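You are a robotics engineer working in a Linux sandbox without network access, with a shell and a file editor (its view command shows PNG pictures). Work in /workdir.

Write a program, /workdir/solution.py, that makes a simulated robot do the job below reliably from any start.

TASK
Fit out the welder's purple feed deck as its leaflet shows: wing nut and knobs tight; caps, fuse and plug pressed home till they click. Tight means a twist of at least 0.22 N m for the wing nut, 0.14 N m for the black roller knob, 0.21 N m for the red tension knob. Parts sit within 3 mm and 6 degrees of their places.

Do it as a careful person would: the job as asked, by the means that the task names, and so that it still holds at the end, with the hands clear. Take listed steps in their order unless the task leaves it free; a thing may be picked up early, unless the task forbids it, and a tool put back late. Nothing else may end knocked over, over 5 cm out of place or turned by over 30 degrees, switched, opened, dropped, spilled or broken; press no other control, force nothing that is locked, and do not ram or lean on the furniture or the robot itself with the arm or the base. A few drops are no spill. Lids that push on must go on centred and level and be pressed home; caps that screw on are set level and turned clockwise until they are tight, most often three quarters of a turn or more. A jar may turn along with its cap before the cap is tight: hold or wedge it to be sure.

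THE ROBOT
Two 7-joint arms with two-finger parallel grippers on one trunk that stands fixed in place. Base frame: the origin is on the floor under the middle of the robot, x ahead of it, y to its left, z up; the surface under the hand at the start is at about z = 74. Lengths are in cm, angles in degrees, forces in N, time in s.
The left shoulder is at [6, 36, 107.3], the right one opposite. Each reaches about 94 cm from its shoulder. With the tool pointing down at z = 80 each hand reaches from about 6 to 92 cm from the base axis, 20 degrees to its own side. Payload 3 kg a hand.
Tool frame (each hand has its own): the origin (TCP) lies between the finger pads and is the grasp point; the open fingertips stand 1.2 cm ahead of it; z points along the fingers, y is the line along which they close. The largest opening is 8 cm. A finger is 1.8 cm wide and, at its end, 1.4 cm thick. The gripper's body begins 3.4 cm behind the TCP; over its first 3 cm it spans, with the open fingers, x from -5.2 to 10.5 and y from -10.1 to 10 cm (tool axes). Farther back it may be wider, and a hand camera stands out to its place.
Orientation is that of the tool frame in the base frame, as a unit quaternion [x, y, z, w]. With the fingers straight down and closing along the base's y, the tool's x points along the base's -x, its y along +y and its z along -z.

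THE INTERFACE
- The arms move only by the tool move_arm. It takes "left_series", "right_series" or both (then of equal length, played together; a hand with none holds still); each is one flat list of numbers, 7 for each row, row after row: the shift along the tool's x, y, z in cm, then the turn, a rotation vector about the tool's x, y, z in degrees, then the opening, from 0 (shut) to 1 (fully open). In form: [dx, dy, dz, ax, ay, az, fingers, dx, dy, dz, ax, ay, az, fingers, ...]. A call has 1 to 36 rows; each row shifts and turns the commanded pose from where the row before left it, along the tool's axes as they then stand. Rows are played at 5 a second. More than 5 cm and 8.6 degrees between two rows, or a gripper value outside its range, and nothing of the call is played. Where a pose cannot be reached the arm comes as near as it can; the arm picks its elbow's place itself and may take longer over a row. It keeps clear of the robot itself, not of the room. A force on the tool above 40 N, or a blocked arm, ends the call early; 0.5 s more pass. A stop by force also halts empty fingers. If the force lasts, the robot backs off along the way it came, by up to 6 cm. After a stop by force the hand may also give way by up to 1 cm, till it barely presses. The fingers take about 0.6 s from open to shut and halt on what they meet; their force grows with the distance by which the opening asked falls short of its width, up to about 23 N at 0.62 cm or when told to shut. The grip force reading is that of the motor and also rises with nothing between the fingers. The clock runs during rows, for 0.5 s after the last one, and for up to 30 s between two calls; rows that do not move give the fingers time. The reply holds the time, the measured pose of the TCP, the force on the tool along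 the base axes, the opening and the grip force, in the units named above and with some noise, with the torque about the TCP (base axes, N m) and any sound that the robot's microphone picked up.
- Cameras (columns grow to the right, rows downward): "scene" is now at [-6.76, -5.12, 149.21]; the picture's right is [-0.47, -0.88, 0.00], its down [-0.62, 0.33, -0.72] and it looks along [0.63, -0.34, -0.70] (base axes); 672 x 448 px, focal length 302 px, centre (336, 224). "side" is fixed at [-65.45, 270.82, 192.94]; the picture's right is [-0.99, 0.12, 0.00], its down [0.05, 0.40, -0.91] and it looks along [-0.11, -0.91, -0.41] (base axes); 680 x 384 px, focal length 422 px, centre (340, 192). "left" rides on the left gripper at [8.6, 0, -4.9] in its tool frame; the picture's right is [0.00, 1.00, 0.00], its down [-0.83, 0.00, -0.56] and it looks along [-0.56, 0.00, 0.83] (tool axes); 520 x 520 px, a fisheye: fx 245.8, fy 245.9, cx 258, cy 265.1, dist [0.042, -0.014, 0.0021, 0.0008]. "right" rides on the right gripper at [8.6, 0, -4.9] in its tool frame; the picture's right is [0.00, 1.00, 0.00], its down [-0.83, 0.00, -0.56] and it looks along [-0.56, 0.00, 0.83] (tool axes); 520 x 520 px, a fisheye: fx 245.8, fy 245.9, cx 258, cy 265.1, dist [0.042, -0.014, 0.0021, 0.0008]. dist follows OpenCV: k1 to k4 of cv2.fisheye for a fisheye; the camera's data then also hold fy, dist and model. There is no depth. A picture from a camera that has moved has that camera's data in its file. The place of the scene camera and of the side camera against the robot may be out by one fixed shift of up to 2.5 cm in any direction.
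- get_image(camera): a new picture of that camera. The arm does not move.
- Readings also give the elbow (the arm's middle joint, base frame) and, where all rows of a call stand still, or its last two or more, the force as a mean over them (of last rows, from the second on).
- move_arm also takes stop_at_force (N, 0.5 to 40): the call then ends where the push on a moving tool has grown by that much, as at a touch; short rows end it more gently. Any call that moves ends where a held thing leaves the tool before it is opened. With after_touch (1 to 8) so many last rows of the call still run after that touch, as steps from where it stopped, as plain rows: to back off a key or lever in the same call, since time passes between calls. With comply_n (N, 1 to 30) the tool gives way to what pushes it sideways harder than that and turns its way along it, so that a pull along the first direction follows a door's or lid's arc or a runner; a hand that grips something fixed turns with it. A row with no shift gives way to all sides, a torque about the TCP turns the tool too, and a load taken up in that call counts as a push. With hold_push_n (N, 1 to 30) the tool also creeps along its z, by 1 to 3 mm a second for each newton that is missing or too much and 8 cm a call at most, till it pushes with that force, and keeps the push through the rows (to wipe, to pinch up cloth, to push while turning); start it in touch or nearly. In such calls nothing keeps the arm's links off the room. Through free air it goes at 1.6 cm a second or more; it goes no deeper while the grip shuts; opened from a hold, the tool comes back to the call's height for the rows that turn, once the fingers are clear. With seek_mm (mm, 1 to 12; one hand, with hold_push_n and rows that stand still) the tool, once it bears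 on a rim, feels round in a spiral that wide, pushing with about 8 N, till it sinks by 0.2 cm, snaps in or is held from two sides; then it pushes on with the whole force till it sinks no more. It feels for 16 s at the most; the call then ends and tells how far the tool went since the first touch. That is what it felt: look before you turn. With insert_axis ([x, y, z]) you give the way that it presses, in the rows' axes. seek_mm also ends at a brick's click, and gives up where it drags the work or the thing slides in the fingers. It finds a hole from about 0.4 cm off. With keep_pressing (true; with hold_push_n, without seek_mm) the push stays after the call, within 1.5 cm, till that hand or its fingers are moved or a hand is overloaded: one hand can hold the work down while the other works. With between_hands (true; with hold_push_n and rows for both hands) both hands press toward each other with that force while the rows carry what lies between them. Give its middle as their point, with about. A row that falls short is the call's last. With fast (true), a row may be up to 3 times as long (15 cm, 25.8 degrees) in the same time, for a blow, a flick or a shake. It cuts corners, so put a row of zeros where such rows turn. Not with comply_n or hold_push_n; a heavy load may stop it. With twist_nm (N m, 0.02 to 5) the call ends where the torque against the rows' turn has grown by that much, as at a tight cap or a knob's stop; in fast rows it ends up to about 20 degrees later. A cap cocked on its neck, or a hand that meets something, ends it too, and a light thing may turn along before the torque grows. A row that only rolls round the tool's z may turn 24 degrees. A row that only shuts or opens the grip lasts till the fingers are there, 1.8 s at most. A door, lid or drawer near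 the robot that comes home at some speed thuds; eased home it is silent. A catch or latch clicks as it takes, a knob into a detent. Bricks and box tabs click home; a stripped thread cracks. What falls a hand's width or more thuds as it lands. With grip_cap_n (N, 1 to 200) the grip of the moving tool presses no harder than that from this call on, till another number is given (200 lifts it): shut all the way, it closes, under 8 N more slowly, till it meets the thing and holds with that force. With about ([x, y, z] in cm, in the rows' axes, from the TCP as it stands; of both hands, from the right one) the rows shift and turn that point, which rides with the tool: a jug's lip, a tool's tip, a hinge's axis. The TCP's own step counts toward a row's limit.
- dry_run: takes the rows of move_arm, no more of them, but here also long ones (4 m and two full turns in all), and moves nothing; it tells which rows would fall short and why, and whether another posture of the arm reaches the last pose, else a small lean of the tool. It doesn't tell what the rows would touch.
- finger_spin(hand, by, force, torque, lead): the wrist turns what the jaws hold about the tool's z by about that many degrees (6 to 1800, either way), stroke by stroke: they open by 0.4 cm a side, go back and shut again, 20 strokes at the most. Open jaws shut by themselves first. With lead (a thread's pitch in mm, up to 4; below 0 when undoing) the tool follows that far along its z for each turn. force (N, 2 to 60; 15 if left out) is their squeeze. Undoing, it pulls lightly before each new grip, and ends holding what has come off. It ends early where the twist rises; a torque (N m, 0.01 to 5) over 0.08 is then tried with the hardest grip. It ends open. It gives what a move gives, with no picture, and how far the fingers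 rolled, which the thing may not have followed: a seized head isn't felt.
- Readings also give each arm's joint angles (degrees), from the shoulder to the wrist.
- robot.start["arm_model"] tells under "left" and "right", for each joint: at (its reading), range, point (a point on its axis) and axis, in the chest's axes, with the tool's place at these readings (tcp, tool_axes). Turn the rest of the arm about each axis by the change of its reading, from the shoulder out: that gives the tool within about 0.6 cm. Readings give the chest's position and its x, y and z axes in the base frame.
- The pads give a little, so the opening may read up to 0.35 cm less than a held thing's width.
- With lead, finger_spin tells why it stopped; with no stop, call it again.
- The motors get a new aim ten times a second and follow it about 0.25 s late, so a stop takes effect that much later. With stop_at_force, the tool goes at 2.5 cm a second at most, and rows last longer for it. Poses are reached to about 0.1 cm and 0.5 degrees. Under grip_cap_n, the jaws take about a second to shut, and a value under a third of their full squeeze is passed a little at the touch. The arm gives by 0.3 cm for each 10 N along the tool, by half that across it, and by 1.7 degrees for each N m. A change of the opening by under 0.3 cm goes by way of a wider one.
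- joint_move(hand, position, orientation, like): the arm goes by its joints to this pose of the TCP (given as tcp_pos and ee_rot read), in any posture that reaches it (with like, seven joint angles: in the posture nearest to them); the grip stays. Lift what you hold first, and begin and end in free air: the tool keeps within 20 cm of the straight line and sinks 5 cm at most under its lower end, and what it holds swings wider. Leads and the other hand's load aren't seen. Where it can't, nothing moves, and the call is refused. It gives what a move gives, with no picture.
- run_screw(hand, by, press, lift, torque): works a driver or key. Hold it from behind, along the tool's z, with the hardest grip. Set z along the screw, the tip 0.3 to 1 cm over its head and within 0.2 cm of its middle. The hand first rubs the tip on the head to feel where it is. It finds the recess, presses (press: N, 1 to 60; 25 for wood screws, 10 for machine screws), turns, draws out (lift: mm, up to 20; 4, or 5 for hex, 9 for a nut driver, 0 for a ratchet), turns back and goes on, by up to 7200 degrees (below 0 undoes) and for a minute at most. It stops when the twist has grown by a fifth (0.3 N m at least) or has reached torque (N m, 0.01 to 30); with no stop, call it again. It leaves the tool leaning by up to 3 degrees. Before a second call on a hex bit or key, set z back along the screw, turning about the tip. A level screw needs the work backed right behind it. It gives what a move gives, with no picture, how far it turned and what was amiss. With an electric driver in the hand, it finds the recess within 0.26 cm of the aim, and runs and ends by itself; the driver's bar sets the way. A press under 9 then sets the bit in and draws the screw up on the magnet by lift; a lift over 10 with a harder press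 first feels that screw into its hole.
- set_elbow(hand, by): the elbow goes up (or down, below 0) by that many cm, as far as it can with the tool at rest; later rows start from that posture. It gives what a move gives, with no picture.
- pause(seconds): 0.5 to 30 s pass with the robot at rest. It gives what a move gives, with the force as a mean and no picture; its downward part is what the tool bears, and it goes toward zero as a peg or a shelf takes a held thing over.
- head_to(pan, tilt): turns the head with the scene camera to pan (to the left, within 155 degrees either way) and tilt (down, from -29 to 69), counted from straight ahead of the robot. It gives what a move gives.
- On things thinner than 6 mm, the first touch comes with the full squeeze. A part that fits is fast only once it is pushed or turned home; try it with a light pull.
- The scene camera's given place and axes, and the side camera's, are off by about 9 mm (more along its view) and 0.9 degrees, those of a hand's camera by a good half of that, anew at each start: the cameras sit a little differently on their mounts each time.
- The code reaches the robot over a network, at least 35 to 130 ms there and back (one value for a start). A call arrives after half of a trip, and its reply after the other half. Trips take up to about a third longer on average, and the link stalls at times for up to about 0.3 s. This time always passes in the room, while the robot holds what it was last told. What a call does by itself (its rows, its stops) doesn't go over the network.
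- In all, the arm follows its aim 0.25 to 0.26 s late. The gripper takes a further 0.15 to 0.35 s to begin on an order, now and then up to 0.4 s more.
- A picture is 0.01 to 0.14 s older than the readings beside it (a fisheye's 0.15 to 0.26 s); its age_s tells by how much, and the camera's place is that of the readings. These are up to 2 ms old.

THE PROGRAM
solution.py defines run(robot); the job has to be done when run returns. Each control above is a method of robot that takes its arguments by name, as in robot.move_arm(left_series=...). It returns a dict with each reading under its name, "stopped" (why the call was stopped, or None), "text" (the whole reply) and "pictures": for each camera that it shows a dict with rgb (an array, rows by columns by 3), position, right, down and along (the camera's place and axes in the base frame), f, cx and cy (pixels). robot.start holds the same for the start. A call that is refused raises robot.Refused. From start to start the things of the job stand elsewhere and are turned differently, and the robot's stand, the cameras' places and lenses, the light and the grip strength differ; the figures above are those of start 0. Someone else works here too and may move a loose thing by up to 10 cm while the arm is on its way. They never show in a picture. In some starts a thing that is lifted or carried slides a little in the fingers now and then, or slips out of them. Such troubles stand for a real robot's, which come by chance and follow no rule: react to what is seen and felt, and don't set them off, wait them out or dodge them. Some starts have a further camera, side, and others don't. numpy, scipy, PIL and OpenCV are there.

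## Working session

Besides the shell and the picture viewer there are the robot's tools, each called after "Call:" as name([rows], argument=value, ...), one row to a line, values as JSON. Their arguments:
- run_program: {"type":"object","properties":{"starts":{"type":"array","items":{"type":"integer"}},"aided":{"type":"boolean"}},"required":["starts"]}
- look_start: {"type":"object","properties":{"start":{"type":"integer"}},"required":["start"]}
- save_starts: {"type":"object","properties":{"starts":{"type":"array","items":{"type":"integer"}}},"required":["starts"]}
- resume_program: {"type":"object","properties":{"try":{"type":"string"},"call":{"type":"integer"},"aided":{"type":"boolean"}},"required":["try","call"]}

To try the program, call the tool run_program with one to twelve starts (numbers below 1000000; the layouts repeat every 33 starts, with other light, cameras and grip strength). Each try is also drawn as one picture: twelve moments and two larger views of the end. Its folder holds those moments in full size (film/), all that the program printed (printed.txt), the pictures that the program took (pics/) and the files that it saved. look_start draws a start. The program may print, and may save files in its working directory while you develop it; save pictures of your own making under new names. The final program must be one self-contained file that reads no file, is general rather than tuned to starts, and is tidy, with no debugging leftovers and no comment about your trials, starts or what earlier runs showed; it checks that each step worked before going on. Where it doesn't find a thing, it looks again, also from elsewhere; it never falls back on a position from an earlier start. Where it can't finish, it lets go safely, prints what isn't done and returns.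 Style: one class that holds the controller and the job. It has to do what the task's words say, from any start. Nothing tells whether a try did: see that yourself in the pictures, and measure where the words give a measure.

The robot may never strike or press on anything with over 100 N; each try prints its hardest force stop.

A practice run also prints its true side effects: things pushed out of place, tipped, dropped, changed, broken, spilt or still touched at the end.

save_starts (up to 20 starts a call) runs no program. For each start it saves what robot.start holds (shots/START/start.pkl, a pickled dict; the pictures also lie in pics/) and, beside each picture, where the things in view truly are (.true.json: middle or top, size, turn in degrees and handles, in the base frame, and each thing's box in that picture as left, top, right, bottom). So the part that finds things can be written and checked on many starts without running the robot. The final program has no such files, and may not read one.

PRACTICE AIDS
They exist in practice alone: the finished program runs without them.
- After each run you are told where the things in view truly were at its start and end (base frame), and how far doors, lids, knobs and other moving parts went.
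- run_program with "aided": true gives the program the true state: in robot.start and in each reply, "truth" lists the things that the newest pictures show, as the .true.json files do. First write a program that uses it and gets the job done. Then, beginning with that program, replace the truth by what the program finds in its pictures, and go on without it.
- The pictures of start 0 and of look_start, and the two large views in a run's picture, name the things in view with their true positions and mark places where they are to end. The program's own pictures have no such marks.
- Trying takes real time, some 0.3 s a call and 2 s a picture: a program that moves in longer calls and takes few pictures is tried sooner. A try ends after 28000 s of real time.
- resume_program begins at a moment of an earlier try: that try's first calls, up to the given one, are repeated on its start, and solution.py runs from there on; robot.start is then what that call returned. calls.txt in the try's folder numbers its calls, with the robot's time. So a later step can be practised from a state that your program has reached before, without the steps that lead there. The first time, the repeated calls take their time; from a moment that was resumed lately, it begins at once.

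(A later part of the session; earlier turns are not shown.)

```bash
cd /workdir && cat src/10_geometry.py src/20_robot.py src/30_shapes.py
```

```text
import itertools
import re

import cv2
import numpy as np
from scipy import ndimage
from scipy.spatial import ConvexHull
from scipy.spatial.transform import Rotation

# Lengths are in cm, angles in degrees, forces in N. A pose is a 4 x 4 matrix.

UP = np.array([0.0, 0.0, 1.0])


def unit(v):
    v = np.asarray(v, float)
    return v / np.maximum(np.linalg.norm(v, axis=-1, keepdims=True), 1e-12)


def shift(x=0.0, y=0.0, z=0.0):
    pose = np.eye(4)
    pose[:3, 3] = x, y, z
    return pose


def turn(x=0.0, y=0.0, z=0.0):
    """Pose that turns by a rotation vector."""
    pose = np.eye(4)
    pose[:3, :3] = cv2.Rodrigues(np.radians([float(x), float(y), float(z)]))[0]
    return pose


def nudge(six):
    return shift(*six[:3]) @ turn(*six[3:])


def inverse(pose):
    out = np.eye(4)
    out[:3, :3] = pose[:3, :3].T
    out[:3, 3] = -pose[:3, :3].T @ pose[:3, 3]
    return out


def carry(pose, points):
    return np.asarray(points, float) @ pose[:3, :3].T + pose[:3, 3]


def rotation_vector(pose):
    return Rotation.from_matrix(pose[:3, :3]).as_rotvec(degrees=True)


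def blend(a, b, share):
    """Pose on the straight way from a to b."""
    pose = a @ turn(*(share * rotation_vector(inverse(a) @ b)))
    pose[:3, 3] += share * (b[:3, 3] - a[:3, 3])
    return pose


def gap(a, b):
    """Distance and angle between two poses."""
    return np.linalg.norm(a[:3, 3] - b[:3, 3]), np.linalg.norm(rotation_vector(inverse(a) @ b))


def yaw_of(pose):
    return np.degrees(np.arctan2(pose[1, 0], pose[0, 0]))


def tilt_of(pose):
    return np.degrees(np.arccos(np.clip(pose[2, 2], -1, 1)))


def wrap(angle, period=360.0):
    return (angle + period / 2) % period - period / 2


# ---- Fisheye camera. A view holds a picture, its lens and the camera's pose. ----

def lens_factor(lens, theta):
    k, square = lens["dist"], theta * theta
    return 1 + square * (k[0] + square * (k[1] + square * (k[2] + square * k[3])))


def project(lens, camera, points):
    q = carry(inverse(camera), points)
    radius = np.maximum(np.hypot(q[..., 0], q[..., 1]), 1e-9)
    theta = np.arctan2(radius, q[..., 2])
    scale = theta * lens_factor(lens, np.minimum(theta, 1.6)) / radius
    return q[..., :2] * scale[..., None] * lens["focal"] + lens["centre"]


def rays(lens, camera, pixels):
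    flat = (np.asarray(pixels, float) - lens["centre"]) / lens["focal"]
    radius = np.maximum(np.linalg.norm(flat, axis=-1), 1e-9)
    theta = radius
    for _ in range(6):
        theta = radius / lens_factor(lens, theta)
    local = np.concatenate([flat * (np.sin(theta) / radius)[..., None], np.cos(theta)[..., None]], -1)
    return local @ camera[:3, :3].T


def sample(image, pixels):
    """Interpolated values of an image at an array of pixel places."""
    flat = np.asarray(pixels, np.float32).reshape(-1, 2)
    padded = np.zeros((len(flat) // 256 + 1, 256, 2), np.float32)
    padded.reshape(-1, 2)[:len(flat)] = flat
    values = cv2.remap(image, padded, None, cv2.INTER_LINEAR)
    return values.reshape(-1, *image.shape[2:])[:len(flat)].reshape(*np.shape(pixels)[:-1], *image.shape[2:])


# ---- Shapes. A thing is a list of solids: convex outlines drawn up along their own z. ----

def circle(radius, x=0.0, y=0.0):
    angles = np.arange(24) * np.pi / 12
    return np.c_[x + radius * np.cos(angles), y + radius * np.sin(angles)]


def rectangle(length, width, x=0.0, y=0.0):
    return np.array([[1, 1], [-1, 1], [-1, -1], [1, -1]]) * [length / 2, width / 2] + [x, y]


def is_round(outline):
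    return len(outline) == 24


def side_planes(outline):
    along = unit(np.roll(outline, -1, 0) - outline)
    normals = np.c_[along[:, 1], -along[:, 0], np.zeros(len(outline))]
    return normals, (normals[:, :2] * outline).sum(1)


def line_samples(a, b, spacing):
    a, b = np.asarray(a, float), np.asarray(b, float)
    count = max(1, int(np.linalg.norm(b - a) / spacing))
    shares = (np.arange(count)[:, None] + 0.75) / (count + 0.5)
    return np.c_[a + shares * (b - a), np.tile(unit(b - a), (count, 1))]


def loop_samples(outline, z, spacing):
    if is_round(outline):
        centre = outline.mean(0)
        radius = np.linalg.norm(outline[0] - centre)
        angles = np.linspace(0, 2 * np.pi, max(12, int(2 * np.pi * radius / spacing)), endpoint=False)
        cos, sin = np.cos(angles), np.sin(angles)
        return np.c_[centre[0] + radius * cos, centre[1] + radius * sin, 0 * cos + z, -sin, cos, 0 * cos]
    return np.vstack([line_samples([*a, z], [*b, z], spacing) for a, b in zip(outline, np.roll(outline, -1, 0))])


def solid(outline, low, high, holes=(), frame=np.eye(4), drawn="top foot sides", spacing=0.15):
    """A prism with through holes; drawn names the edges that a picture shows."""
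    outline = np.asarray(outline, float)
    edges = [np.zeros((0, 6))]
    if "top" in drawn:
        edges += [loop_samples(loop, high, spacing) for loop in (outline, *holes)]
    if "foot" in drawn:
        edges.append(loop_samples(outline, low, spacing))
    if "sides" in drawn and not is_round(outline):
        edges += [line_samples([*corner, low], [*corner, high], spacing) for corner in outline]
    edges = np.vstack(edges)
    normals, offsets = side_planes(outline)
    corners = np.vstack([np.c_[outline, np.full(len(outline), z)] for z in (low, high)])
    return {"outline": outline, "low": low, "high": high, "frame": frame, "back": inverse(frame), "spacing": spacing,
            "planes": (np.vstack([normals, UP, -UP]), np.r_[offsets, high, -low]),
            "holes": [side_planes(hole) for hole in holes], "corners": carry(frame, corners),
            "middle": carry(frame, corners.mean(0)), "size": np.linalg.norm(corners - corners.mean(0), axis=1).max() + 0.2,
            "flanks": "sides" in drawn and is_round(outline),
            "edges": np.c_[carry(frame, edges[:, :3]), edges[:, 3:] @ frame[:3, :3].T]}


def crossing(planes, eye, directions, margin):
    """Where rays from the eye enter and leave a convex region, in lengths of their directions."""
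    normals, offsets = planes
    rate = directions @ normals.T
    reach = (offsets + margin - normals @ eye) / np.where(np.abs(rate) < 1e-9, 1e-9, rate)
    return np.where(rate <= -1e-9, reach, -np.inf).max(1), np.where(rate > -1e-9, reach, np.inf).min(1)


def hidden(solids, pose, eye, points, margin=-0.015):
    """Which points the thing at this pose hides from the eye."""
    result = np.zeros(len(points), bool)
    back = inverse(pose)
    eye, directions = carry(back, eye), (points - eye) @ pose[:3, :3]
    squares = np.einsum("ij,ij->i", directions, directions)
    for piece in solids:
        toward = piece["middle"] - eye
        outside = toward @ toward - piece["size"] ** 2
        near = np.flatnonzero(directions @ toward > np.sqrt(outside * squares) if outside > 0 else ~result)
        if len(near):
            origin, local = carry(piece["back"], eye), directions[near] @ piece["frame"][:3, :3]
            enter, leave = crossing(piece["planes"], origin, local, margin)
            enter, leave = np.maximum(enter, 0), np.minimum(leave, 1)
            blocked = enter < leave
            for hole in piece["holes"]:
                hole_in, hole_out = crossing(hole, origin, local, -margin)
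                blocked &= ~((hole_in <= enter) & (hole_out >= leave))
            result[near] |= blocked
    return result


def visible_edges(solids, pose, eye):
    """Points and tangents, in the thing's own frame, of the edges that the eye sees."""
    local_eye = carry(inverse(pose), eye)
    edges = [piece["edges"] for piece in solids]
    for piece in solids:
        if piece["flanks"]:
            centre = piece["outline"].mean(0)
            radius = np.linalg.norm(piece["outline"][0] - centre)
            toward = carry(piece["back"], local_eye)[:2] - centre
            if np.linalg.norm(toward) > 1.05 * radius:
                spread = np.arccos(radius / np.linalg.norm(toward))
                for angle in np.arctan2(toward[1], toward[0]) + np.array([spread, -spread]):
                    foot = centre + radius * np.array([np.cos(angle), np.sin(angle)])
                    ends = carry(piece["frame"], [[*foot, piece["low"]], [*foot, piece["high"]]])
                    edges.append(line_samples(*ends, piece["spacing"]))
    edges = np.vstack(edges)
    return edges[~hidden(solids, np.eye(4), local_eye, edges[:, :3])]


def clearance(solids, pose, points):
    """Distance of each point from the thing; negative inside it, a little short near corners."""
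    back = inverse(pose)
    nearest = np.full(len(points), np.inf)
    for piece in solids:
        normals, offsets = piece["planes"]
        out = carry(piece["back"] @ back, points) @ normals.T - offsets
        side, ends = out[:, :-2].max(1), out[:, -2:].max(1)
        nearest = np.minimum(nearest, np.where((side > 0) & (ends > 0), np.hypot(side, ends), np.maximum(side, ends)))
    return nearest


# ---- The robot's body, as points that each keep a distance from other things. ----

HANDS = ("right", "left")
SIDE = {"left": 1.0, "right": -1.0}
OTHER = {"left": "right", "right": "left"}
PARKING = {"left": [(35, 42, 108), (42, 36, 108)], "right": [(35, -37, 112), (40, -30, 112)]}
FINGERS_DOWN = np.diag([-1.0, 1.0, -1.0, 1.0])
FULL_OPENING = 8.0
FINGERTIP = 1.2
CAMERA = np.array([8.6, 0.0, -4.9])
HOVER = 4.0
LIFT = 3.0
WITHDRAWAL = 4.2
REACH = 81.0
STROKE = 180
ARM_MARGIN = 2.5

# Ever wider choices of grasp: the step of yaw round a round part, the leans, the shifts aside, the skews and the rolls.
GRASP_RANGES = ((15, range(-50, 31, 10), (0, 0.5, -0.5), (0,), (0,)),
                (7.5, range(-55, 36, 5), (0, 0.4, -0.4, 0.7, -0.7), range(-40, 41, 10), (0,)),
                (15, range(-45, 31, 15), (0, 0.5, -0.5), range(-40, 41, 20), (-30, -15, 15, 30)))


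def tool_pose(position, yaw=0.0, lean=0.0):
    """Tool looking along the yaw, fingers down; a lean swings the fingertips forward."""
    return shift(*position) @ turn(z=yaw) @ turn(y=-lean) @ FINGERS_DOWN


def facing(point, seen_at, yaw=0.0, lean=0.0):
    """Tool pose in which the point has the tool coordinates seen_at."""
    return tool_pose(point, yaw, lean) @ shift(*-np.asarray(seen_at, float))


def split_turn(pose):
    """A tool's orientation as a tip about a level axis after a yaw."""
    down = -pose[:3, 2]
    axis = np.cross(UP, down)
    tip = unit(axis) * np.degrees(np.arctan2(np.linalg.norm(axis), down[2]))
    return tip, yaw_of(turn(*-tip) @ pose @ FINGERS_DOWN)


def grid(xs, ys, zs, keep):
    return np.array([[x, y, z, keep] for x in xs for y in ys for z in zs], float)


def finger_points():
    """One finger; y counts outward from the face of its pad."""
    rings = []
    for z in np.r_[1.2, 0.8, 0.35, -0.1, -0.5, -1.05, -1.6, -2.2, -2.8]:
        slant = np.clip((-0.5 - z) / 1.7, 0, 1)
        ring = grid(np.linspace(-1, 1, 5) * (0.9 + 0.15 * slant),
                    np.linspace(0.9 * slant, 1.4 + 1.2 * slant, 4), [z], 0.05 + 0.1 * slant)
        rim = np.ones((5, 4), bool)
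        rim[1:-1, 1:-1] = z == 1.2
        rings.append(ring[rim.ravel()])
    return np.vstack(rings)


FINGER = finger_points()
PALM = np.vstack([
    grid([-1.9, -0.65, 0.65, 1.9], np.linspace(-9.4, 9.4, 19), [-3.6], 0.25),
    grid([-1.9, 1.9], np.linspace(-9.7, 9.7, 13), [-4.8, -6.5, -9.0], 0.5),
    grid([-5.3], np.linspace(-2.2, 2.2, 5), [-4.85, -6.0, -7.2], 0.15),
    grid([-3.6], [-2.0, 0.0, 2.0], [-4.2], 0.35),
    grid([9.6], [-1.3, 0.0, 1.3], [-5.0], 0.12),
    grid([7.3], [-1.2, 0.0, 1.2], [-5.5], 0.4),
    grid([10.4], [-1.2, 0.0, 1.2], [-6.5], 0.3),
    grid([5.0, 8.8], [0.0], [-7.7], 1.4),
    grid([0.0], [0.0], [-12.5, -16.0, -20.0, -23.5], 5.4),
    grid([0.0], [-7.5, 7.5], [-12.0], 3.0)])

# Balls round the links: the joint that moves it last, the joint it lies at, its offset with the arm
# stretched upright (forward, toward the other arm, up), and its radius.
ARM_BALLS = (
    (1, 1, (0, 0, 12), 7.5), (2, 2, (0, 0, -10), 7.5), (2, 2, (2, 0, -2), 7.5),
    (2, 3, (0, 6, 0), 8.0), (3, 3, (0, -6, 0), 8.0), (3, 3, (-8, 0, 9), 7.6), (4, 4, (0, 0, -22), 6.8),
    (4, 4, (0, 6, -14), 5.5), (4, 4, (0, 8, -7), 5.2), (4, 4, (0, 8, 0), 6.0), (5, 5, (0, 0, 0), 6.6))

HAND_BALLS = np.vstack([grid([0.0], [-7.0, 0.0, 7.0], [-6.0, -18.0], 7.0), [[9.0, 0.0, -6.0, 4.0], [0.0, 0.0, 0.0, 8.0]]])

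GRIPPER_SOLIDS = [solid(rectangle(4.6, 21.0), -10.0, -3.2, drawn="")]
FINGER_SOLIDS = [solid(rectangle(1.9, 1.55, y=0.68), -0.55, 1.25, drawn=""),
                 solid([[-0.5, 0.4], [-0.5, 1.5], [-2.2, 2.75], [-3.4, 2.75], [-3.4, 0.7], [-2.1, 0.7]],
                       -1.1, 1.1, frame=turn(y=-90), drawn="")]


def placed(pose, points):
    return np.c_[carry(pose, points[:, :3]), points[:, 3]]


def hand_points(opening):
    finger = FINGER + [0, opening / 2, 0, 0]
    return np.vstack([finger, finger * [1, -1, 1, 1], PALM])


def read_chain(model, chest, side):
    """An arm's joints with all readings at zero, in the base frame."""
    chain = {"axes": unit(np.array(model["axis"]) @ chest[:3, :3].T), "points": carry(chest, model["point"]),
             "range": np.array(model["range"], float), "tool": chest @ shift(*model["tcp"])}
    chain["tool"][:3, :3] = Rotation.from_matrix(chest[:3, :3] @ np.array(model["tool_axes"]).T).as_matrix()
    _, chain["points"], chain["axes"], chain["tool"] = forward(chain, -np.array(model["at"]))
    chain["links"] = np.array([ball[0] for ball in ARM_BALLS])
    chain["balls"] = np.array([[*(chain["points"][at] + np.multiply(offset, [1, -side, 1])), 1.0]
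                               for _, at, offset, _ in ARM_BALLS])
    return chain


def forward(chain, joints):
    """The links' displacements, the joints' points and axes, and the tool's pose."""
    steps = np.tile(np.eye(4), (7, 1, 1))
    steps[:, :3, :3] = Rotation.from_rotvec(chain["axes"] * np.radians(joints)[:, None]).as_matrix()
    steps[:, :3, 3] = chain["points"] - np.einsum("nij,nj->ni", steps[:, :3, :3], chain["points"])
    for index in range(1, 7):
        steps[index] = steps[index - 1] @ steps[index]
    points = np.einsum("nij,nj->ni", steps[:, :3, :3], chain["points"]) + steps[:, :3, 3]
    return steps, points, np.einsum("nij,nj->ni", steps[:, :3, :3], chain["axes"]), steps[6] @ chain["tool"]


def wrist_reach(chain, pose):
    """Where the wrist lies from the shoulder when the tool has this pose."""
    return pose[:3, 3] - 20 * pose[:3, 2] - chain["points"][0]


def too_far(chain, pose):
    return np.linalg.norm(wrist_reach(chain, pose)) > REACH


def bearing_of(chain, pose):
    reach = wrist_reach(chain, pose)
    return np.degrees(np.arctan2(reach[1], reach[0]))


def arm_points(chain, joints):
    centres = np.einsum("nij,nj->ni", forward(chain, joints)[0][chain["links"]], chain["balls"])
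    return np.c_[centres[:, :3], [ball[3] for ball in ARM_BALLS]]


def solve_joints(chain, joints, goal, swivel=None, rounds=8):
    """Joint angles for a tool pose, by the least change or with the elbow swung left by swivel; or None."""
    joints = np.array(joints, float)
    for _ in range(rounds):
        _, points, axes, tool = forward(chain, joints)
        error = np.r_[(goal[:3, 3] - tool[:3, 3]) / 50, cv2.Rodrigues(goal[:3, :3] @ tool[:3, :3].T)[0].ravel()]
        jacobian = np.vstack([np.cross(axes, tool[:3, 3] - points).T / 50, axes.T])
        if swivel is not None:
            line, upper = points[4] - points[0], points[3] - points[0]
            share = upper @ line / (line @ line)
            left = unit(np.cross(UP, line))
            elbow_rate = np.cross(axes, points[3] - points) @ left * (np.arange(7) < 3)
            wrist_rate = np.cross(axes, points[4] - points) @ left * (np.arange(7) < 4)
            wanted = np.linalg.norm(upper - share * line) * np.sin(np.radians(swivel))
            error = np.r_[error, (wanted - upper @ left) / 400]
            jacobian = np.vstack([jacobian, (elbow_rate - share * wrist_rate) / 400])
        if np.abs(error).max() < 5e-4:
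            low, high = chain["range"].T
            return joints if ((joints > low + 4) & (joints < high - 4)).all() and joints[3] > 30 else None
        step = np.degrees(jacobian.T @ np.linalg.solve(jacobian @ jacobian.T + 1e-5 * np.eye(len(error)), error))
        joints += step * min(1.0, 25 / np.abs(step).max())
        joints[3] = max(joints[3], 28.0)
    return None


def way_poses(start, goal, laps=0, step=4.0, angle=7.5):
    """Poses from start (left out) to goal; laps adds whole turns to the change of yaw."""
    (tip_a, yaw_a), (tip_b, yaw_b) = split_turn(start), split_turn(goal)
    swing = wrap(yaw_b - yaw_a) + 360 * laps
    count = int(max(gap(start, goal)[0] / step, (abs(swing) + np.linalg.norm(tip_b - tip_a)) / angle)) + 1
    return [shift(*(start[:3, 3] + share * (goal[:3, 3] - start[:3, 3]))) @ turn(*(tip_a + share * (tip_b - tip_a)))
            @ turn(z=yaw_a + share * swing) @ FINGERS_DOWN for share in np.arange(1, count + 1) / count]


# ---- The things of the job. Each frame has its origin under the thing's middle, z up. ----

TABLE = 74.0
DECK_TOP = 4.0
SPINDLE, PIVOT, STUD, SHAFT = (0.5, 8.2), (2.8, -2.5), (2.8, -12.5), (-1.2, -7.5)
INLET, OUTLET, FUSE, PLUG = (0.3, -3.6), (0.3, -11.4), (-6.4, -3.8), (-6.4, -10.4)

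DECK = [
    solid(rectangle(16.4, 28.4), 0, DECK_TOP, drawn="top", spacing=0.6),
    solid(rectangle(16.8, 28.8), 0, DECK_TOP - 0.3, drawn=""),
    solid(rectangle(8.2, 13.2, 0.5, -7.4), DECK_TOP, 5.2, spacing=0.35,
          holes=[rectangle(1.36, 2.06, *INLET), rectangle(1.36, 2.06, *OUTLET)]),
    solid(rectangle(3.0, 11.4, -6.4, -7.5), DECK_TOP, 5.4, spacing=0.35,
          holes=[rectangle(1.26, 1.66, *FUSE), circle(0.21, -6.4, -9.45), circle(0.21, -6.4, -11.35)]),
    solid(circle(1.5, *SPINDLE), DECK_TOP, 5.8, spacing=0.3),
    solid(circle(0.73, *SPINDLE), 5.8, 12.15, drawn="sides", spacing=0.3),
    solid(circle(0.4, *SPINDLE), 12.15, 13.15, drawn="top sides"),
    solid(circle(0.5, *PIVOT), 5.2, 7.0, drawn="top sides"),
    solid(circle(0.4, *STUD), 5.2, 6.9, drawn="top sides"),
    solid(circle(0.9, *SHAFT), 5.2, 5.95, drawn="top sides"),
    solid(rectangle(1.0, 1.0, *SHAFT), 5.95, 7.05, drawn="top sides"),
    solid(circle(0.28, *SHAFT), 7.05, 7.8, drawn="top sides"),
    *(solid(circle(0.27, x, y), DECK_TOP - 0.1, DECK_TOP + 0.02, drawn="top")
      for x in (-7.4, 7.4) for y in (-13.4, 0.0, 13.4))]

CRADLE = [
    solid(rectangle(12.4, 15.5), 0, 0.6, drawn="top", spacing=0.4),
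    solid(rectangle(1.8, 13.5, -3.4, 0.0), 0.6, 1.3, spacing=0.4),
    *(solid(rectangle(6.0, 0.8, 2.9, y), 0.6, 1.4, drawn="") for y in (-3.7, 2.9)),
    *(solid(circle(0.3, x, y), 0.55, 0.65, drawn="top") for x in (-5.4, 5.4) for y in (-6.95, 6.95))]


def ring(radius, height, bore, low=0.0, **options):
    return solid(circle(radius), low, height, [circle(bore)], **options)


def mouth(radius):
    """The rim of a bore in a part's underside."""
    return solid(circle(radius), 0.0, 0.01, drawn="foot")


def grip(width, z, yaw=0.0, x=0.0, y=0.0, roll=0.0, length=0.0):
    """A place to pinch a part. The fingers close along the y of its frame; length is that of flat faces."""
    return {"width": width, "length": length, "frame": shift(x, y, z) @ turn(z=yaw) @ turn(x=roll)}


def shape(solids, hue, period):
    """A thing to look for. Its first solid has the hue; it looks the same after a turn by period (0: round)."""
    corners = np.vstack([piece["corners"] for piece in solids])
    return {"solids": solids, "hue": np.array(hue, np.float32), "period": period, "corners": corners,
            "height": corners[:, 2].max(), "middle": (corners.min(0) + corners.max(0)) / 2,
            "radius": np.hypot(*corners[:, :2].T).max()}


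def part(solids, hue, period, grips, place, seat, entry, fixing="loose", yaw=0.0, torque=0.0, pitch=0.125, clear=0.0,
         two_sided=False):
    """Going onto the deck at place, a part's foot meets the post or socket at the height entry and ends at the height
    seat. One that is screwed on needs the torque, and the fingers pass round it with the opening clear."""
    return dict(shape(solids, hue, period), grips=grips, seat=shift(*place, seat) @ turn(z=yaw), travel=entry - seat,
                fixing=fixing, torque=torque, pitch=pitch, clear=clear, two_sided=two_sided)


def resting_poses(spec):
    """The poses in which a part can lie on a level surface, its middle over the origin; the upright one first."""
    weights = [cv2.contourArea(np.float32(piece["outline"])) * (piece["high"] - piece["low"]) for piece in spec["solids"]]
    centre = np.average([piece["middle"] for piece in spec["solids"]], 0, weights)
    faces, poses = ConvexHull(spec["corners"]).equations, {}
    for *normal, offset in sorted(faces, key=lambda face: (round(face[2], 2), -face[0])):
        depth = -np.dot(normal, centre) - offset
        steady = normal[2] < -0.99 or depth < -3.1 * (faces @ [*centre, 1]).max()
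        if steady and (faces @ [*(centre + depth * np.array(normal)), 1]).max() < 1e-3:
            slope, bearing = np.degrees([np.arccos(-normal[2]), np.arctan2(normal[1], normal[0])])
            bearing *= 1 < slope < 179 and spec["period"] > 0
            pose = turn(y=slope) @ turn(z=-bearing)
            key = (round((min(slope, 180 - slope) if spec["two_sided"] else slope) / 10),
                   round(abs(wrap(bearing, spec["period"] or 1)) / 45))
            poses.setdefault(key, shift(*-carry(pose, spec["middle"])[:2], -carry(pose, spec["corners"])[:, 2].min()) @ pose)
    return list(poses.values())


def off_upright(spec, pose):
    """By how many degrees a part is from standing as it has to."""
    return min(tilt_of(pose), 180 - tilt_of(pose)) if spec["two_sided"] else tilt_of(pose)


WING = [[0.75, 0.2], [1.46, 0.48], [2.28, 1.58], [2.1, 2.36], [1.41, 2.34], [0.75, 1.16]]
GUIDE = [solid(rectangle(2.0, 1.3), 0, 3.3), solid(circle(0.3), -1.68, 1.68, frame=shift(z=2.68) @ turn(y=90))]
GUIDE_GRIPS = [grip(1.3, 2.7, length=2.4), grip(2.0, 1.3, 90), grip(3.36, 2.68, 90)]
PIN = (1.6, -7.5)

GREY = (0.01, -0.01)

# In the order of the leaflet.
PARTS = {
    "brake washer": part([ring(1.98, 0.4, 0.8)], (0.63, 0.08), 0, [grip(4.0, 0.4)], SPINDLE, 5.8, 12.15, two_sided=True),
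    "spool": part([solid(circle(4.1), 1.8, 2.6, drawn=""), solid(circle(4.2), 0.28, 4.12, drawn="sides"),
                   ring(4.95, 0.28, 0.85, spacing=0.3), ring(4.95, 4.4, 0.85, low=4.12, spacing=0.3),
                   *(ring(radius, 4.41, 0.85, low=-0.01, drawn="top foot", spacing=0.3) for radius in (4.0, 2.0))],
                  (0.45, 0.42), 0, [grip(4.4, 2.2, x=3.2, roll=90)], SPINDLE, 6.2, 12.15),
    "spool washer": part([ring(1.78, 0.38, 0.8)], GREY, 0, [grip(3.6, 0.4)], SPINDLE, 10.6, 12.15, two_sided=True),
    "collar": part([ring(1.2, 1.36, 0.8)], GREY, 0, [grip(2.4, 0.85)], SPINDLE, 11.0, 12.15, two_sided=True),
    "wing nut": part([ring(0.83, 1.14, 0.44, low=0.27, drawn="top sides"), solid(circle(1.08), 0, 0.27, drawn="top"),
                      *(solid(WING, -0.24, 0.24, frame=turn(z=angle) @ turn(x=90)) for angle in (0, 180))],
                     GREY, 180, [grip(1.66, 1.27), grip(4.5, 1.7, 90)], SPINDLE, 12.4, 13.15, "screw", torque=0.22, clear=5.6),
    "drive roller": part([solid(circle(1.5), 0, 1.18, [rectangle(1.07, 1.07)])], GREY, 90,
                         [grip(3.0, 0.85, yaw) for yaw in range(0, 90, 15)], SHAFT, 6.0, 7.05, two_sided=True),
    "black knob": part([ring(1.27, 1.8, 0.32, low=0.55), solid(circle(0.7), 0, 0.55), mouth(0.32)], GREY, 0,
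                       [grip(2.6, 1.15)], SHAFT, 7.2, 7.8, "screw", torque=0.14, pitch=0.1),
    "inlet guide": part(GUIDE, (0.03, 0.03), 180, GUIDE_GRIPS, INLET, 4.0, 5.2, yaw=90),
    "outlet guide": part(GUIDE, (0.29, 0.63), 180, GUIDE_GRIPS, OUTLET, 4.0, 5.2, yaw=90),
    "pressure arm": part([solid(rectangle(12.2, 2.0), 0, 1.0, [circle(0.54, -5.0), circle(0.44, 5.0)], spacing=0.25),
                          solid(rectangle(2.38, 1.12, 0, -1.54), 0, 1.0),
                          solid(circle(0.4, 0, -1.2), 1.0, 2.65, drawn="top sides")], GREY, 360,
                         [grip(0.8, 1.85, 90, y=-1.2), grip(3.1, 0.8, y=-0.55, length=2.0),
                          *(grip(2.0, 0.8, x=x, length=2.0) for x in (-3.0, 3.0))], (2.8, -7.5), 5.2, 7.0, yaw=-90),
    "idler bearing": part([ring(1.2, 0.79, 0.43), ring(0.99, 0.8, 0.64, low=0.78, drawn="top")], GREY, 0,
                          [grip(2.4, 0.8)], PIN, 6.2, 7.9, two_sided=True),
    "green cap": part([solid(circle(0.85), 0, 1.28), mouth(0.53)], (-0.5, 0.47), 0,
                      [grip(1.7, 0.95)], PIVOT, 6.25, 7.0, "click"),
    "yellow cap": part([solid(circle(0.7), 0, 1.28), mouth(0.43)], (0.18, 0.93), 0,
                       [grip(1.4, 0.95)], PIN, 7.05, 7.9, "click"),
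    "red knob": part([ring(1.37, 2.6, 0.43, low=0.5), solid(circle(0.8), 0, 0.5), mouth(0.43)], (0.97, 0.11), 0,
                     [grip(2.8, 2.0)], STUD, 6.2, 6.9, "screw", torque=0.21),
    "fuse": part([solid(rectangle(1.6, 1.2), 0, 2.7), solid(rectangle(1.2, 0.8), 2.7, 2.71, drawn="top")], (0.52, 0.62), 180,
                 [grip(1.2, 2.2, length=1.6), grip(1.6, 2.2, 90, length=1.2)], FUSE, 4.0, 5.4, "click", yaw=90),
    "plug": part([solid(rectangle(3.16, 1.33), 1.3, 3.54),
                  *(solid(circle(0.17, x), 0, 1.3, drawn="foot sides") for x in (-0.95, 0.95))], (-0.67, 0.0), 180,
                 [grip(1.4, 2.6, length=3.2), grip(3.2, 2.6, 90)], PLUG, 4.25, 5.55, "click", yaw=90)}

LEAFLET = [solid(rectangle(32.2, 42.2, 16.1), -0.4, 0, frame=shift(z=0.5) @ turn(y=-57), drawn="top", spacing=1.0),
           solid([[0, 0], [20, 0], [17.5, 27]], -21.1, 21.1, frame=turn(x=90), drawn="")]
HOLDER = shape([solid(rectangle(2.8, 4.8), 0, 1.5, [circle(0.26, 0, y) for y in (-0.95, 0.95)])], (0.19, 0.29), 180)
```

```bash
cd /workdir && cat src/40_vision.py src/45_finding.py
```

```text
# ---- Seeing. ----

def make_view(picture, tool, opening, mount, offset=np.zeros(3)):
    nominal = shift(*picture["position"] + offset)
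    nominal[:3, :3] = Rotation.from_matrix(np.array([picture[axis] for axis in ("right", "down", "along")]).T).as_matrix()
    lens = {"dist": picture["dist"], "focal": np.array([picture["f"], picture["fy"]]),
            "centre": np.array([picture["cx"], picture["cy"]])}
    rgb = np.ascontiguousarray(picture["rgb"])
    jaws = [tool @ turn(z=angle) @ shift(y=opening / 2) for angle in (0, 180)]
    return {"rgb": rgb, "soft": cv2.GaussianBlur(rgb.astype(np.float32), (0, 0), 0.6), "lens": lens,
            "nominal": nominal, "camera": nominal @ nudge(mount), "tool": tool,
            "covers": [(GRIPPER_SOLIDS, tool), *((FINGER_SOLIDS, jaw) for jaw in jaws)]}


def in_sight(view, points, covers=()):
    """Which points lie in the picture and behind neither the hand nor one of the covers (solids, pose)."""
    pixels = project(view["lens"], view["camera"], points)
    seen = ((pixels > 3) & (pixels < len(view["rgb"]) - 4)).all(1) & (np.hypot(*(pixels - view["lens"]["centre"]).T) < 267)
    for solids, pose in (*view["covers"], *covers):
        if seen.any():
            seen[seen] = ~hidden(solids, pose, view["camera"][:3, 3], points[seen], margin=0.0)
    return seen


def drawn_edges(view, solids, pose, covers):
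    """The points, in the thing's frame, of its edges that are in sight; their pixels and directions in the picture."""
    edges = visible_edges(solids, pose, view["camera"][:3, 3])
    edges = edges[in_sight(view, carry(pose, edges[:, :3]), covers)]
    pixels, ahead = (project(view["lens"], view["camera"], carry(pose, edges[:, :3] + step * edges[:, 3:])) for step in (0, 0.01))
    return edges[:, :3], pixels, unit(ahead - pixels)


def find_edges(view, pixels, along, reach):
    """For each pixel of a model's edge: the edge's normal, how far off the picture has it, and a weight."""
    normals = np.c_[along[:, 1], -along[:, 0]]
    step = 0.25 if reach < 5 else 0.5
    half = int(0.5 / step)
    offsets = np.arange(-reach - 1, reach + 1.01, step)
    line = pixels[:, None] + offsets[:, None] * normals[:, None]
    profile = sum(sample(view["soft"], line + k * along[:, None]) for k in (-1, 0, 1)) / 3
    slope = np.linalg.norm(profile[:, 2 * half:] - profile[:, :-2 * half], axis=2)
    offsets, inner = offsets[half:-half], slope[:, 1:-1]
    merit = np.sqrt(inner) * np.exp(-0.5 * (offsets[1:-1] / (0.6 * reach)) ** 2) \
        * ((inner >= slope[:, :-2]) & (inner > slope[:, 2:]))
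    best = merit.argmax(1) + 1
    before, peak, after = (slope[np.arange(len(best)), best + k] for k in (-1, 0, 1))
    found = offsets[best] + step * np.clip(0.5 * (before - after) / np.minimum(before - 2 * peak + after, -1e-6), -1, 1)
    return normals, found, np.minimum(peak / 20, 1) * ((merit.max(1) > 0) & (peak > 4))


def fit_edges(solids, pose, views, spread, reaches, covers=(), mount=None, axes=None):
    """Moves a thing till its edges lie on those of the pictures.

    spread tells how uncertain the pose is, along and about its own axes or those of the pose axes. With mount,
    the camera's seat on the hand is fitted too, in place. Returns the pose and the share of the edges that match.
    """
    axes = pose if axes is None else axes
    start, within, moved = pose, inverse(axes) @ pose, np.zeros(6)
    stiffness = 1 / np.square(np.r_[spread, [] if mount is None else [0.8] * 3 + [0.9] * 3] + 1e-6)
    steps = 1e-3 * np.eye(6)
    share = 0.0
    for reach in reaches:
        rates, misses, weights = [], [], []
        for view in views:
            points, pixels, along = drawn_edges(view, solids, pose, covers)
            if len(points) < 3:
                continue
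            normals, miss, weight = find_edges(view, pixels, along, reach)
            trials = [(view["camera"], carry(axes @ nudge(moved + step) @ within, points)) for step in steps]
            if mount is not None:
                trials += [(view["nominal"] @ nudge(mount + step), carry(pose, points)) for step in steps]
            rates.append(np.transpose([((project(view["lens"], *trial) - pixels) * normals).sum(1) / 1e-3
                                       for trial in trials]))
            misses.append(miss)
            weights.append(weight)
        if not rates:
            return start, 0.0
        rate, miss, weight = np.vstack(rates), np.concatenate(misses), np.concatenate(weights)
        so_far = moved if mount is None else np.r_[moved, mount]
        change = np.zeros(len(so_far))
        for _ in range(6):
            trust = weight / (1 + ((miss - rate @ change) / (0.25 * reach)) ** 2) / max(1.0, reach / 1.5) ** 2
            change = np.linalg.solve(rate.T @ (rate * trust[:, None]) + np.diag(stiffness),
                                     rate.T @ (trust * miss) - stiffness * so_far)
        moved += change[:6]
        pose = axes @ nudge(moved) @ within
        if mount is not None:
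            mount += change[6:]
            for view in views:
                view["camera"] = view["nominal"] @ nudge(mount)
        share = np.mean((np.abs(miss - rate @ change) < 0.8) & (weight > 0))
    return pose, share


def ground_grid(pose, length, width, cell):
    """Points of a patch in the pose's x-y plane; rows run along x, columns along y."""
    xs, ys = (np.arange(-size / 2, size / 2 + 1e-6, cell) for size in (length, width))
    return carry(pose, np.stack([*np.meshgrid(xs, ys, indexing="ij"), np.zeros((len(xs), len(ys)))], -1))


def unwarp(view, points, covers=()):
    """The colours at an array of points, and which of them are in sight."""
    seen = in_sight(view, points.reshape(-1, 3), covers).reshape(points.shape[:-1])
    return sample(view["soft"], project(view["lens"], view["camera"], points)), seen


def spot_deck(view):
    """The pose of the deck, by its pale top, dark plates and purple sides; None if the picture does not show it."""
    cell, best = 0.5, (None, -1.0)
    patch = ground_grid(np.eye(4), 21, 33, cell)
    flat = patch.reshape(-1, 3)
    top, dark = (clearance(solids, shift(z=-height), flat).reshape(patch.shape[:2]) < 0
                 for solids, height in ((DECK[:1], 2.0), (DECK[2:4], 4.6)))
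    front = (patch[..., 0] < -8.3) & (np.abs(patch[..., 1]) < 14)
    pattern = np.dstack([np.where(dark, -1.0, np.where(top, 1.0, -0.3)), front * 2.0]).astype(np.float32)
    for yaw in range(-30, 31, 5):
        plane = shift(65, -20, TABLE + DECK_TOP + 0.4) @ turn(z=yaw)
        points = ground_grid(plane, 80, 110, cell)
        colours, seen = unwarp(view, points)
        logs = np.log(colours + 4)
        light = logs.mean(2)
        purple = np.minimum(logs[..., 0], logs[..., 2]) - logs[..., 1]
        image = np.dstack([light - np.median(light[seen]), 4 * np.clip(purple, 0, 0.4)]) * seen[..., None]
        scores = cv2.matchTemplate(image.astype(np.float32), pattern, cv2.TM_CCOEFF_NORMED)
        row, column = np.unravel_index(np.nan_to_num(scores).argmax(), scores.shape)
        if scores[row, column] > best[1]:
            middle = points[row + pattern.shape[0] // 2, column + pattern.shape[1] // 2]
            best = shift(*middle[:2], TABLE) @ turn(z=yaw), scores[row, column]
    deck, share = fit_edges(DECK, best[0], [view], [2, 2, 0.5, 0.5, 0.5, 5], (10, 6, 4, 3, 2, 2))
    return shift(*deck[:2, 3], TABLE) @ turn(z=yaw_of(deck)) if best[1] > 0.4 and share > 0.5 else None


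def log_colours(colours):
    """Brightness and two measures of hue that do not change with it."""
    logs = np.log(np.asarray(colours, np.float32) + 4)
    return np.stack([logs.mean(-1), logs[..., 0] - logs[..., 1], logs[..., 1] - logs[..., 2]], -1)


def balance(views, deck):
    """The hue of the deck's pale top and of the table round it, as this camera shows them."""
    hues = []
    for patch in (ground_grid(deck @ shift(0, 6, DECK_TOP), 14, 12, 1.0), ground_grid(deck @ shift(-17, -8), 14, 44, 1.0)):
        found = [unwarp(view, patch, [(DECK[4:6], deck)]) for view in views]
        hues.append(np.median(log_colours(np.vstack([colours[seen] for colours, seen in found])), 0)[1:])
    return hues


def brownness(view, points, covers=()):
    """How much the picture looks like the table at these points (1; grey is 0), NaN out of sight."""
    colours, seen = unwarp(view, points, covers)
    white, brown = view["balance"]
    share = (log_colours(colours)[..., 1:] - white) @ (brown - white) / np.sum((brown - white) ** 2)
    return np.where(seen, np.clip(share, 0, 1), np.nan)


def known_mean(values, axis, least=1):
    """Mean of the values that are not NaN; NaN where fewer than least are."""
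    count = np.sum(~np.isnan(values), axis)
    return np.where(count >= least, np.nansum(values, axis) / np.maximum(count, 1), np.nan)


def table_edge(views, start, breadth):
    """How far along the x of the start pose the table ends; None if it is not seen to."""
    cell, length = 0.2, 60.0
    points = ground_grid(start @ shift(length / 2), length, breadth, cell)[:, ::5]
    brown = known_mean(np.array([brownness(view, points) for view in views]), 0)
    profile = known_mean(brown, 1, least=4)
    reach = int(2.0 / cell)
    drop = known_mean(np.array([profile[reach - k:len(profile) - reach - k] - profile[reach + k:len(profile) - reach + k]
                                for k in range(1, reach + 1)]), 0, least=reach)
    if not (drop > 0.3).any():
        return None
    return (np.nanargmax(drop) + reach) * cell


def spot_leaflets(views, deck):
    """Poses of the leaflets behind the deck, by the outline that their pale sheets have against the table."""
    across = np.linspace(-20, 20, 21)
    board = LEAFLET[0]["frame"]
    inner = [[0.8, y, 0] for y in across] + [[x, y, 0] for x in (1.5, 3, 4.5, 6, 7.5) for y in (-20.2, 20.2)]
    outer = [[-1.2, y, 0] for y in across] + [[x, y, 0] for x in (0, 1, 2, 3, 4) for y in (-22.6, 22.6)]
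    points = np.vstack([carry(board, inner), outer])
    cell = 1.0
    places = ground_grid(deck @ shift(24, 30), 24, 120, cell)
    maps = {}
    best = np.full(places.shape[:2], -1.0), np.zeros(places.shape[:2])
    for height in set(np.round(points[:, 2])):
        field = ground_grid(deck @ shift(24, 30, height), 44, 170, 0.5)
        maps[height] = known_mean(np.array([brownness(view, field, [(DECK[1:3], deck)]) for view in views]), 0).astype(np.float32)
    local = carry(inverse(deck), places)
    for yaw in range(-14, 15, 2):
        offsets = carry(turn(z=yaw), points)
        brown = np.array([sample(maps[round(z)], np.stack([local[..., 1] + y + 55, local[..., 0] + x - 2], -1) * 2)
                          for x, y, z in offsets])
        contrast = np.nan_to_num(brown[len(inner):] - brown[:len(inner)], nan=0.25)
        score = (contrast[:len(across)].mean(0) + contrast[len(across):].mean(0)) / 2
        best = np.maximum(score, best[0]), np.where(score > best[0], yaw, best[1])
    found = []
    for _ in range(2):
        row, column = np.unravel_index(best[0].argmax(), best[0].shape)
        found.append((deck @ shift(*local[row, column]) @ turn(z=best[1][row, column]), best[0][row, column]))
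        best[0][:, max(0, column - 40):column + 40] = -1
    return found


# ---- Finding things: by the spots where the pictures differ from the plain surface that should be there. ----

CELL = 0.25
SURE, LIKELY = 0.7, 0.5


def make_chart(views, centre, length, width, floors, covers):
    """Lays the pictures out on the table and on the floors (solid, pose) that stand on it."""
    points = ground_grid(centre, length, width, CELL)
    surfaces = np.zeros(points.shape[:2], int)
    for number, (piece, pose) in enumerate(floors, 1):
        normals, offsets = piece["planes"]
        on = (carry(inverse(pose), points) @ normals[:-2].T < offsets[:-2]).all(-1)
        points[on, 2], surfaces[on] = pose[2, 3] + piece["high"], number
    layers = []
    for view in views:
        colours, seen = unwarp(view, points + 0.04 * UP, covers)
        toward = view["camera"][:3, 3] - points
        seen &= toward[..., 2] > 0.4 * np.linalg.norm(toward, axis=-1)
        logs = log_colours(colours)
        layers.append({"view": view, "odd": oddness(logs, seen, surfaces), "hue": logs[..., 1:] - view["balance"][0]})
    return {"points": points, "corner": centre @ shift(-length / 2, -width / 2), "layers": layers}


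def oddness(logs, seen, surfaces):
    """How unlike its surroundings on the same surface each spot is, from 0 to 1; NaN out of sight."""
    rest = np.zeros_like(logs)
    for surface in np.unique(surfaces[seen]):
        on = seen & (surfaces == surface)
        rest[on] = logs[on] - np.median(logs[on], 0)
    rest[..., 0] -= (cv2.medianBlur(np.clip(128 + 100 * rest[..., 0], 0, 255).astype(np.uint8), 41) - np.float32(128)) / 100
    light = np.maximum(rest[..., 0] / 0.5, -rest[..., 0] / 1.3)
    odd = np.sqrt(light ** 2 + (rest[..., 1] ** 2 + rest[..., 2] ** 2) / (0.17 + 3.5 * np.exp(-logs[..., 0])) ** 2)
    return np.where(seen, np.clip(1.6 * odd - 0.6, 0, 1), np.nan).astype(np.float32)


def likeness(hues, hue):
    return np.exp(-0.5 * np.sum((hues - hue) ** 2, -1) / (0.08 + 0.18 * np.linalg.norm(hue)) ** 2)


def chart_slice(chart, height, hue=None):
    """For each picture, how odd (and of that hue) it is at that height over each spot of the chart."""
    slices = []
    for layer in chart["layers"]:
        x, y, z = carry(inverse(chart["corner"]), layer["view"]["camera"][:3, 3])
        scale = z / max(z - height, 1.0)
        image = layer["odd"] if hue is None else layer["odd"] * likeness(layer["hue"], hue).astype(np.float32)
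        slices.append(cv2.warpAffine(image, np.array([[scale, 0, y / CELL * (1 - scale)], [0, scale, x / CELL * (1 - scale)]]),
                                     image.shape[::-1], flags=cv2.WARP_INVERSE_MAP, borderValue=np.nan))
    return np.array(slices)


def footprint(solids, pose):
    """A filter that tells how much more of something there is under the thing than round it."""
    half = int(max(np.abs(carry(pose, piece["corners"])[:, :2]).max() for piece in solids) / CELL) + 5
    inside = np.zeros((2 * half + 1, 2 * half + 1), np.uint8)
    for piece in solids:
        corners = np.round(16 * (carry(pose, piece["corners"])[:, 1::-1] / CELL + half)).astype(np.int32)
        cv2.fillConvexPoly(inside, cv2.convexHull(corners), 1, shift=4)
    away = ndimage.distance_transform_edt(inside == 0)
    around = (away > 1.5) & (away < 4.5)
    return (inside / inside.sum() - 0.6 * around / around.sum()).astype(np.float32)


def likely_places(chart, spec, rest):
    """The spots where the part may lie in that resting pose: how likely each is, and the poses that it may have there."""
    seen = np.nan_to_num(known_mean(chart_slice(chart, carry(rest, spec["middle"])[2], spec["hue"]), 0))
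    period = spec["period"] if tilt_of(rest) % 179 < 1 else 360
    poses = [turn(z=yaw) @ rest for yaw in np.arange(0, period or 1, 10 if spec["radius"] > 4 else 15)]
    maps = np.array([cv2.filter2D(np.float32(seen), -1, footprint(spec["solids"], pose)) for pose in poses])
    best, places = maps.max(0), []
    for row, column in np.argwhere((best == ndimage.maximum_filter(best, 9)) & (best > 0.1)):
        place, scores = shift(*chart["points"][row, column]) @ turn(z=yaw_of(chart["corner"])), maps[:, row, column]
        places.append((scores.max(), [place @ pose for pose, score in zip(poses, scores) if score > 0.7 * scores.max()]))
    return places


def grain(view):
    """The strength and direction of the picture's edges, as products of its slopes."""
    if "grain" not in view:
        dx, dy = (cv2.Sobel(np.sqrt(view["soft"]), -1, *order, scale=0.125) for order in ((1, 0), (0, 1)))
        view["grain"] = cv2.GaussianBlur(np.dstack([(dx * dx).sum(2), (dx * dy).sum(2), (dy * dy).sum(2)]), (0, 0), 0.5)
    return view["grain"]


def edge_scores(solids, pose, offsets, views, covers):
    """For each offset of the thing, how well its edges run along those of the pictures; 1 at best."""
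    total, count = np.zeros(len(offsets)), 10
    for view in views:
        _, pixels, along = drawn_edges(view, solids, pose, covers)
        if len(pixels):
            middle = carry(pose, solids[0]["middle"])
            moves = np.subtract(*(project(view["lens"], view["camera"], point) for point in (middle + offsets, middle)))
            xx, xy, yy = np.moveaxis(sample(grain(view), pixels + moves[:, None]), -1, 0)
            lengthwise = xx * along[:, 0] ** 2 + 2 * xy * along[:, 0] * along[:, 1] + yy * along[:, 1] ** 2
            lengthwise, across = np.sqrt(np.abs([lengthwise, xx + yy - lengthwise]))
            total += ((across - lengthwise) / (across + lengthwise + 0.3)).sum(1)
            count += len(pixels)
    return total / count


def inner_points(piece, pose):
    arms = piece["corners"] - piece["middle"]
    return carry(pose, piece["middle"] + arms * np.maximum(1 - 0.23 / arms.max(0), 0))


def hue_share(spec, pose, views, covers):
    """How much of the part's place in the pictures has its hue."""
    found = [np.zeros(1)]
    for view in views:
        colours, seen = unwarp(view, inner_points(spec["solids"][0], pose), covers)
        found.append(likeness(log_colours(colours[seen])[:, 1:] - view["balance"][0], spec["hue"]))
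    return np.concatenate(found).mean()


def nearest_views(views, point, covers, count=5):
    return sorted((view for view in views if in_sight(view, point[None], covers)[0]),
                  key=lambda view: np.linalg.norm(view["camera"][:3, 3] - point))[:count]


def locate(solids, poses, reach, views, covers):
    """The pose, within reach of one of those given, in which a resting thing fits the pictures best;
    and the share of its edges that match."""
    offsets = ground_grid(np.eye(4), 2 * reach, 2 * reach, 0.2).reshape(-1, 3)
    scores = np.array([edge_scores(solids, pose, offsets, views, covers) for pose in poses])
    index, place = np.unravel_index(scores.argmax(), scores.shape)
    pose = shift(*offsets[place]) @ poses[index]
    return fit_edges(solids, pose, views, [0.3, 0.3, 0, 0, 0, 8 * (len(poses) > 1)], (4, 3, 2, 1.5), covers,
                     axes=shift(*carry(pose, solids[0]["middle"])))


def clutter(chart, known):
    """Yields blocks, in the frame of the chart's corner, round whatever stands on it apart from the known things
    (solids, pose). Small things are taken to be as tall as the parts, large ones as the deck."""
    odd = np.nan_to_num(known_mean(np.array([layer["odd"] for layer in chart["layers"]]), 0, least=2))
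    under = np.zeros(odd.shape, np.uint8)
    for solids, pose in known:
        for piece in solids:
            corners = carry(inverse(chart["corner"]) @ pose, piece["corners"])[:, 1::-1]
            cv2.fillConvexPoly(under, cv2.convexHull(np.round(corners / CELL).astype(np.int32)), 1)
    free = ndimage.distance_transform_edt(under == 0) * CELL > 1.0
    labels, _ = ndimage.label(ndimage.binary_opening(ndimage.binary_closing(odd > 0.35, iterations=2) & free, iterations=2))
    for label in range(1, labels.max() + 1):
        cells = np.argwhere(labels == label)
        if len(cells) * CELL ** 2 > 30:
            tiles = cells // int(10 / CELL) @ [100, 1]
            pieces, height = [cells[tiles == tile] for tile in np.unique(tiles)], 6.0
        else:
            pieces, height = [cells[odd[tuple(cells.T)] > 0.75]], 3.6
        for piece in pieces:
            if len(piece) > 12:
                (x, y), (length, width), angle = cv2.minAreaRect(np.float32(piece * CELL))
                yield solid(rectangle(length + CELL, width + CELL), 0, height, frame=shift(x, y) @ turn(z=angle), drawn="")
```

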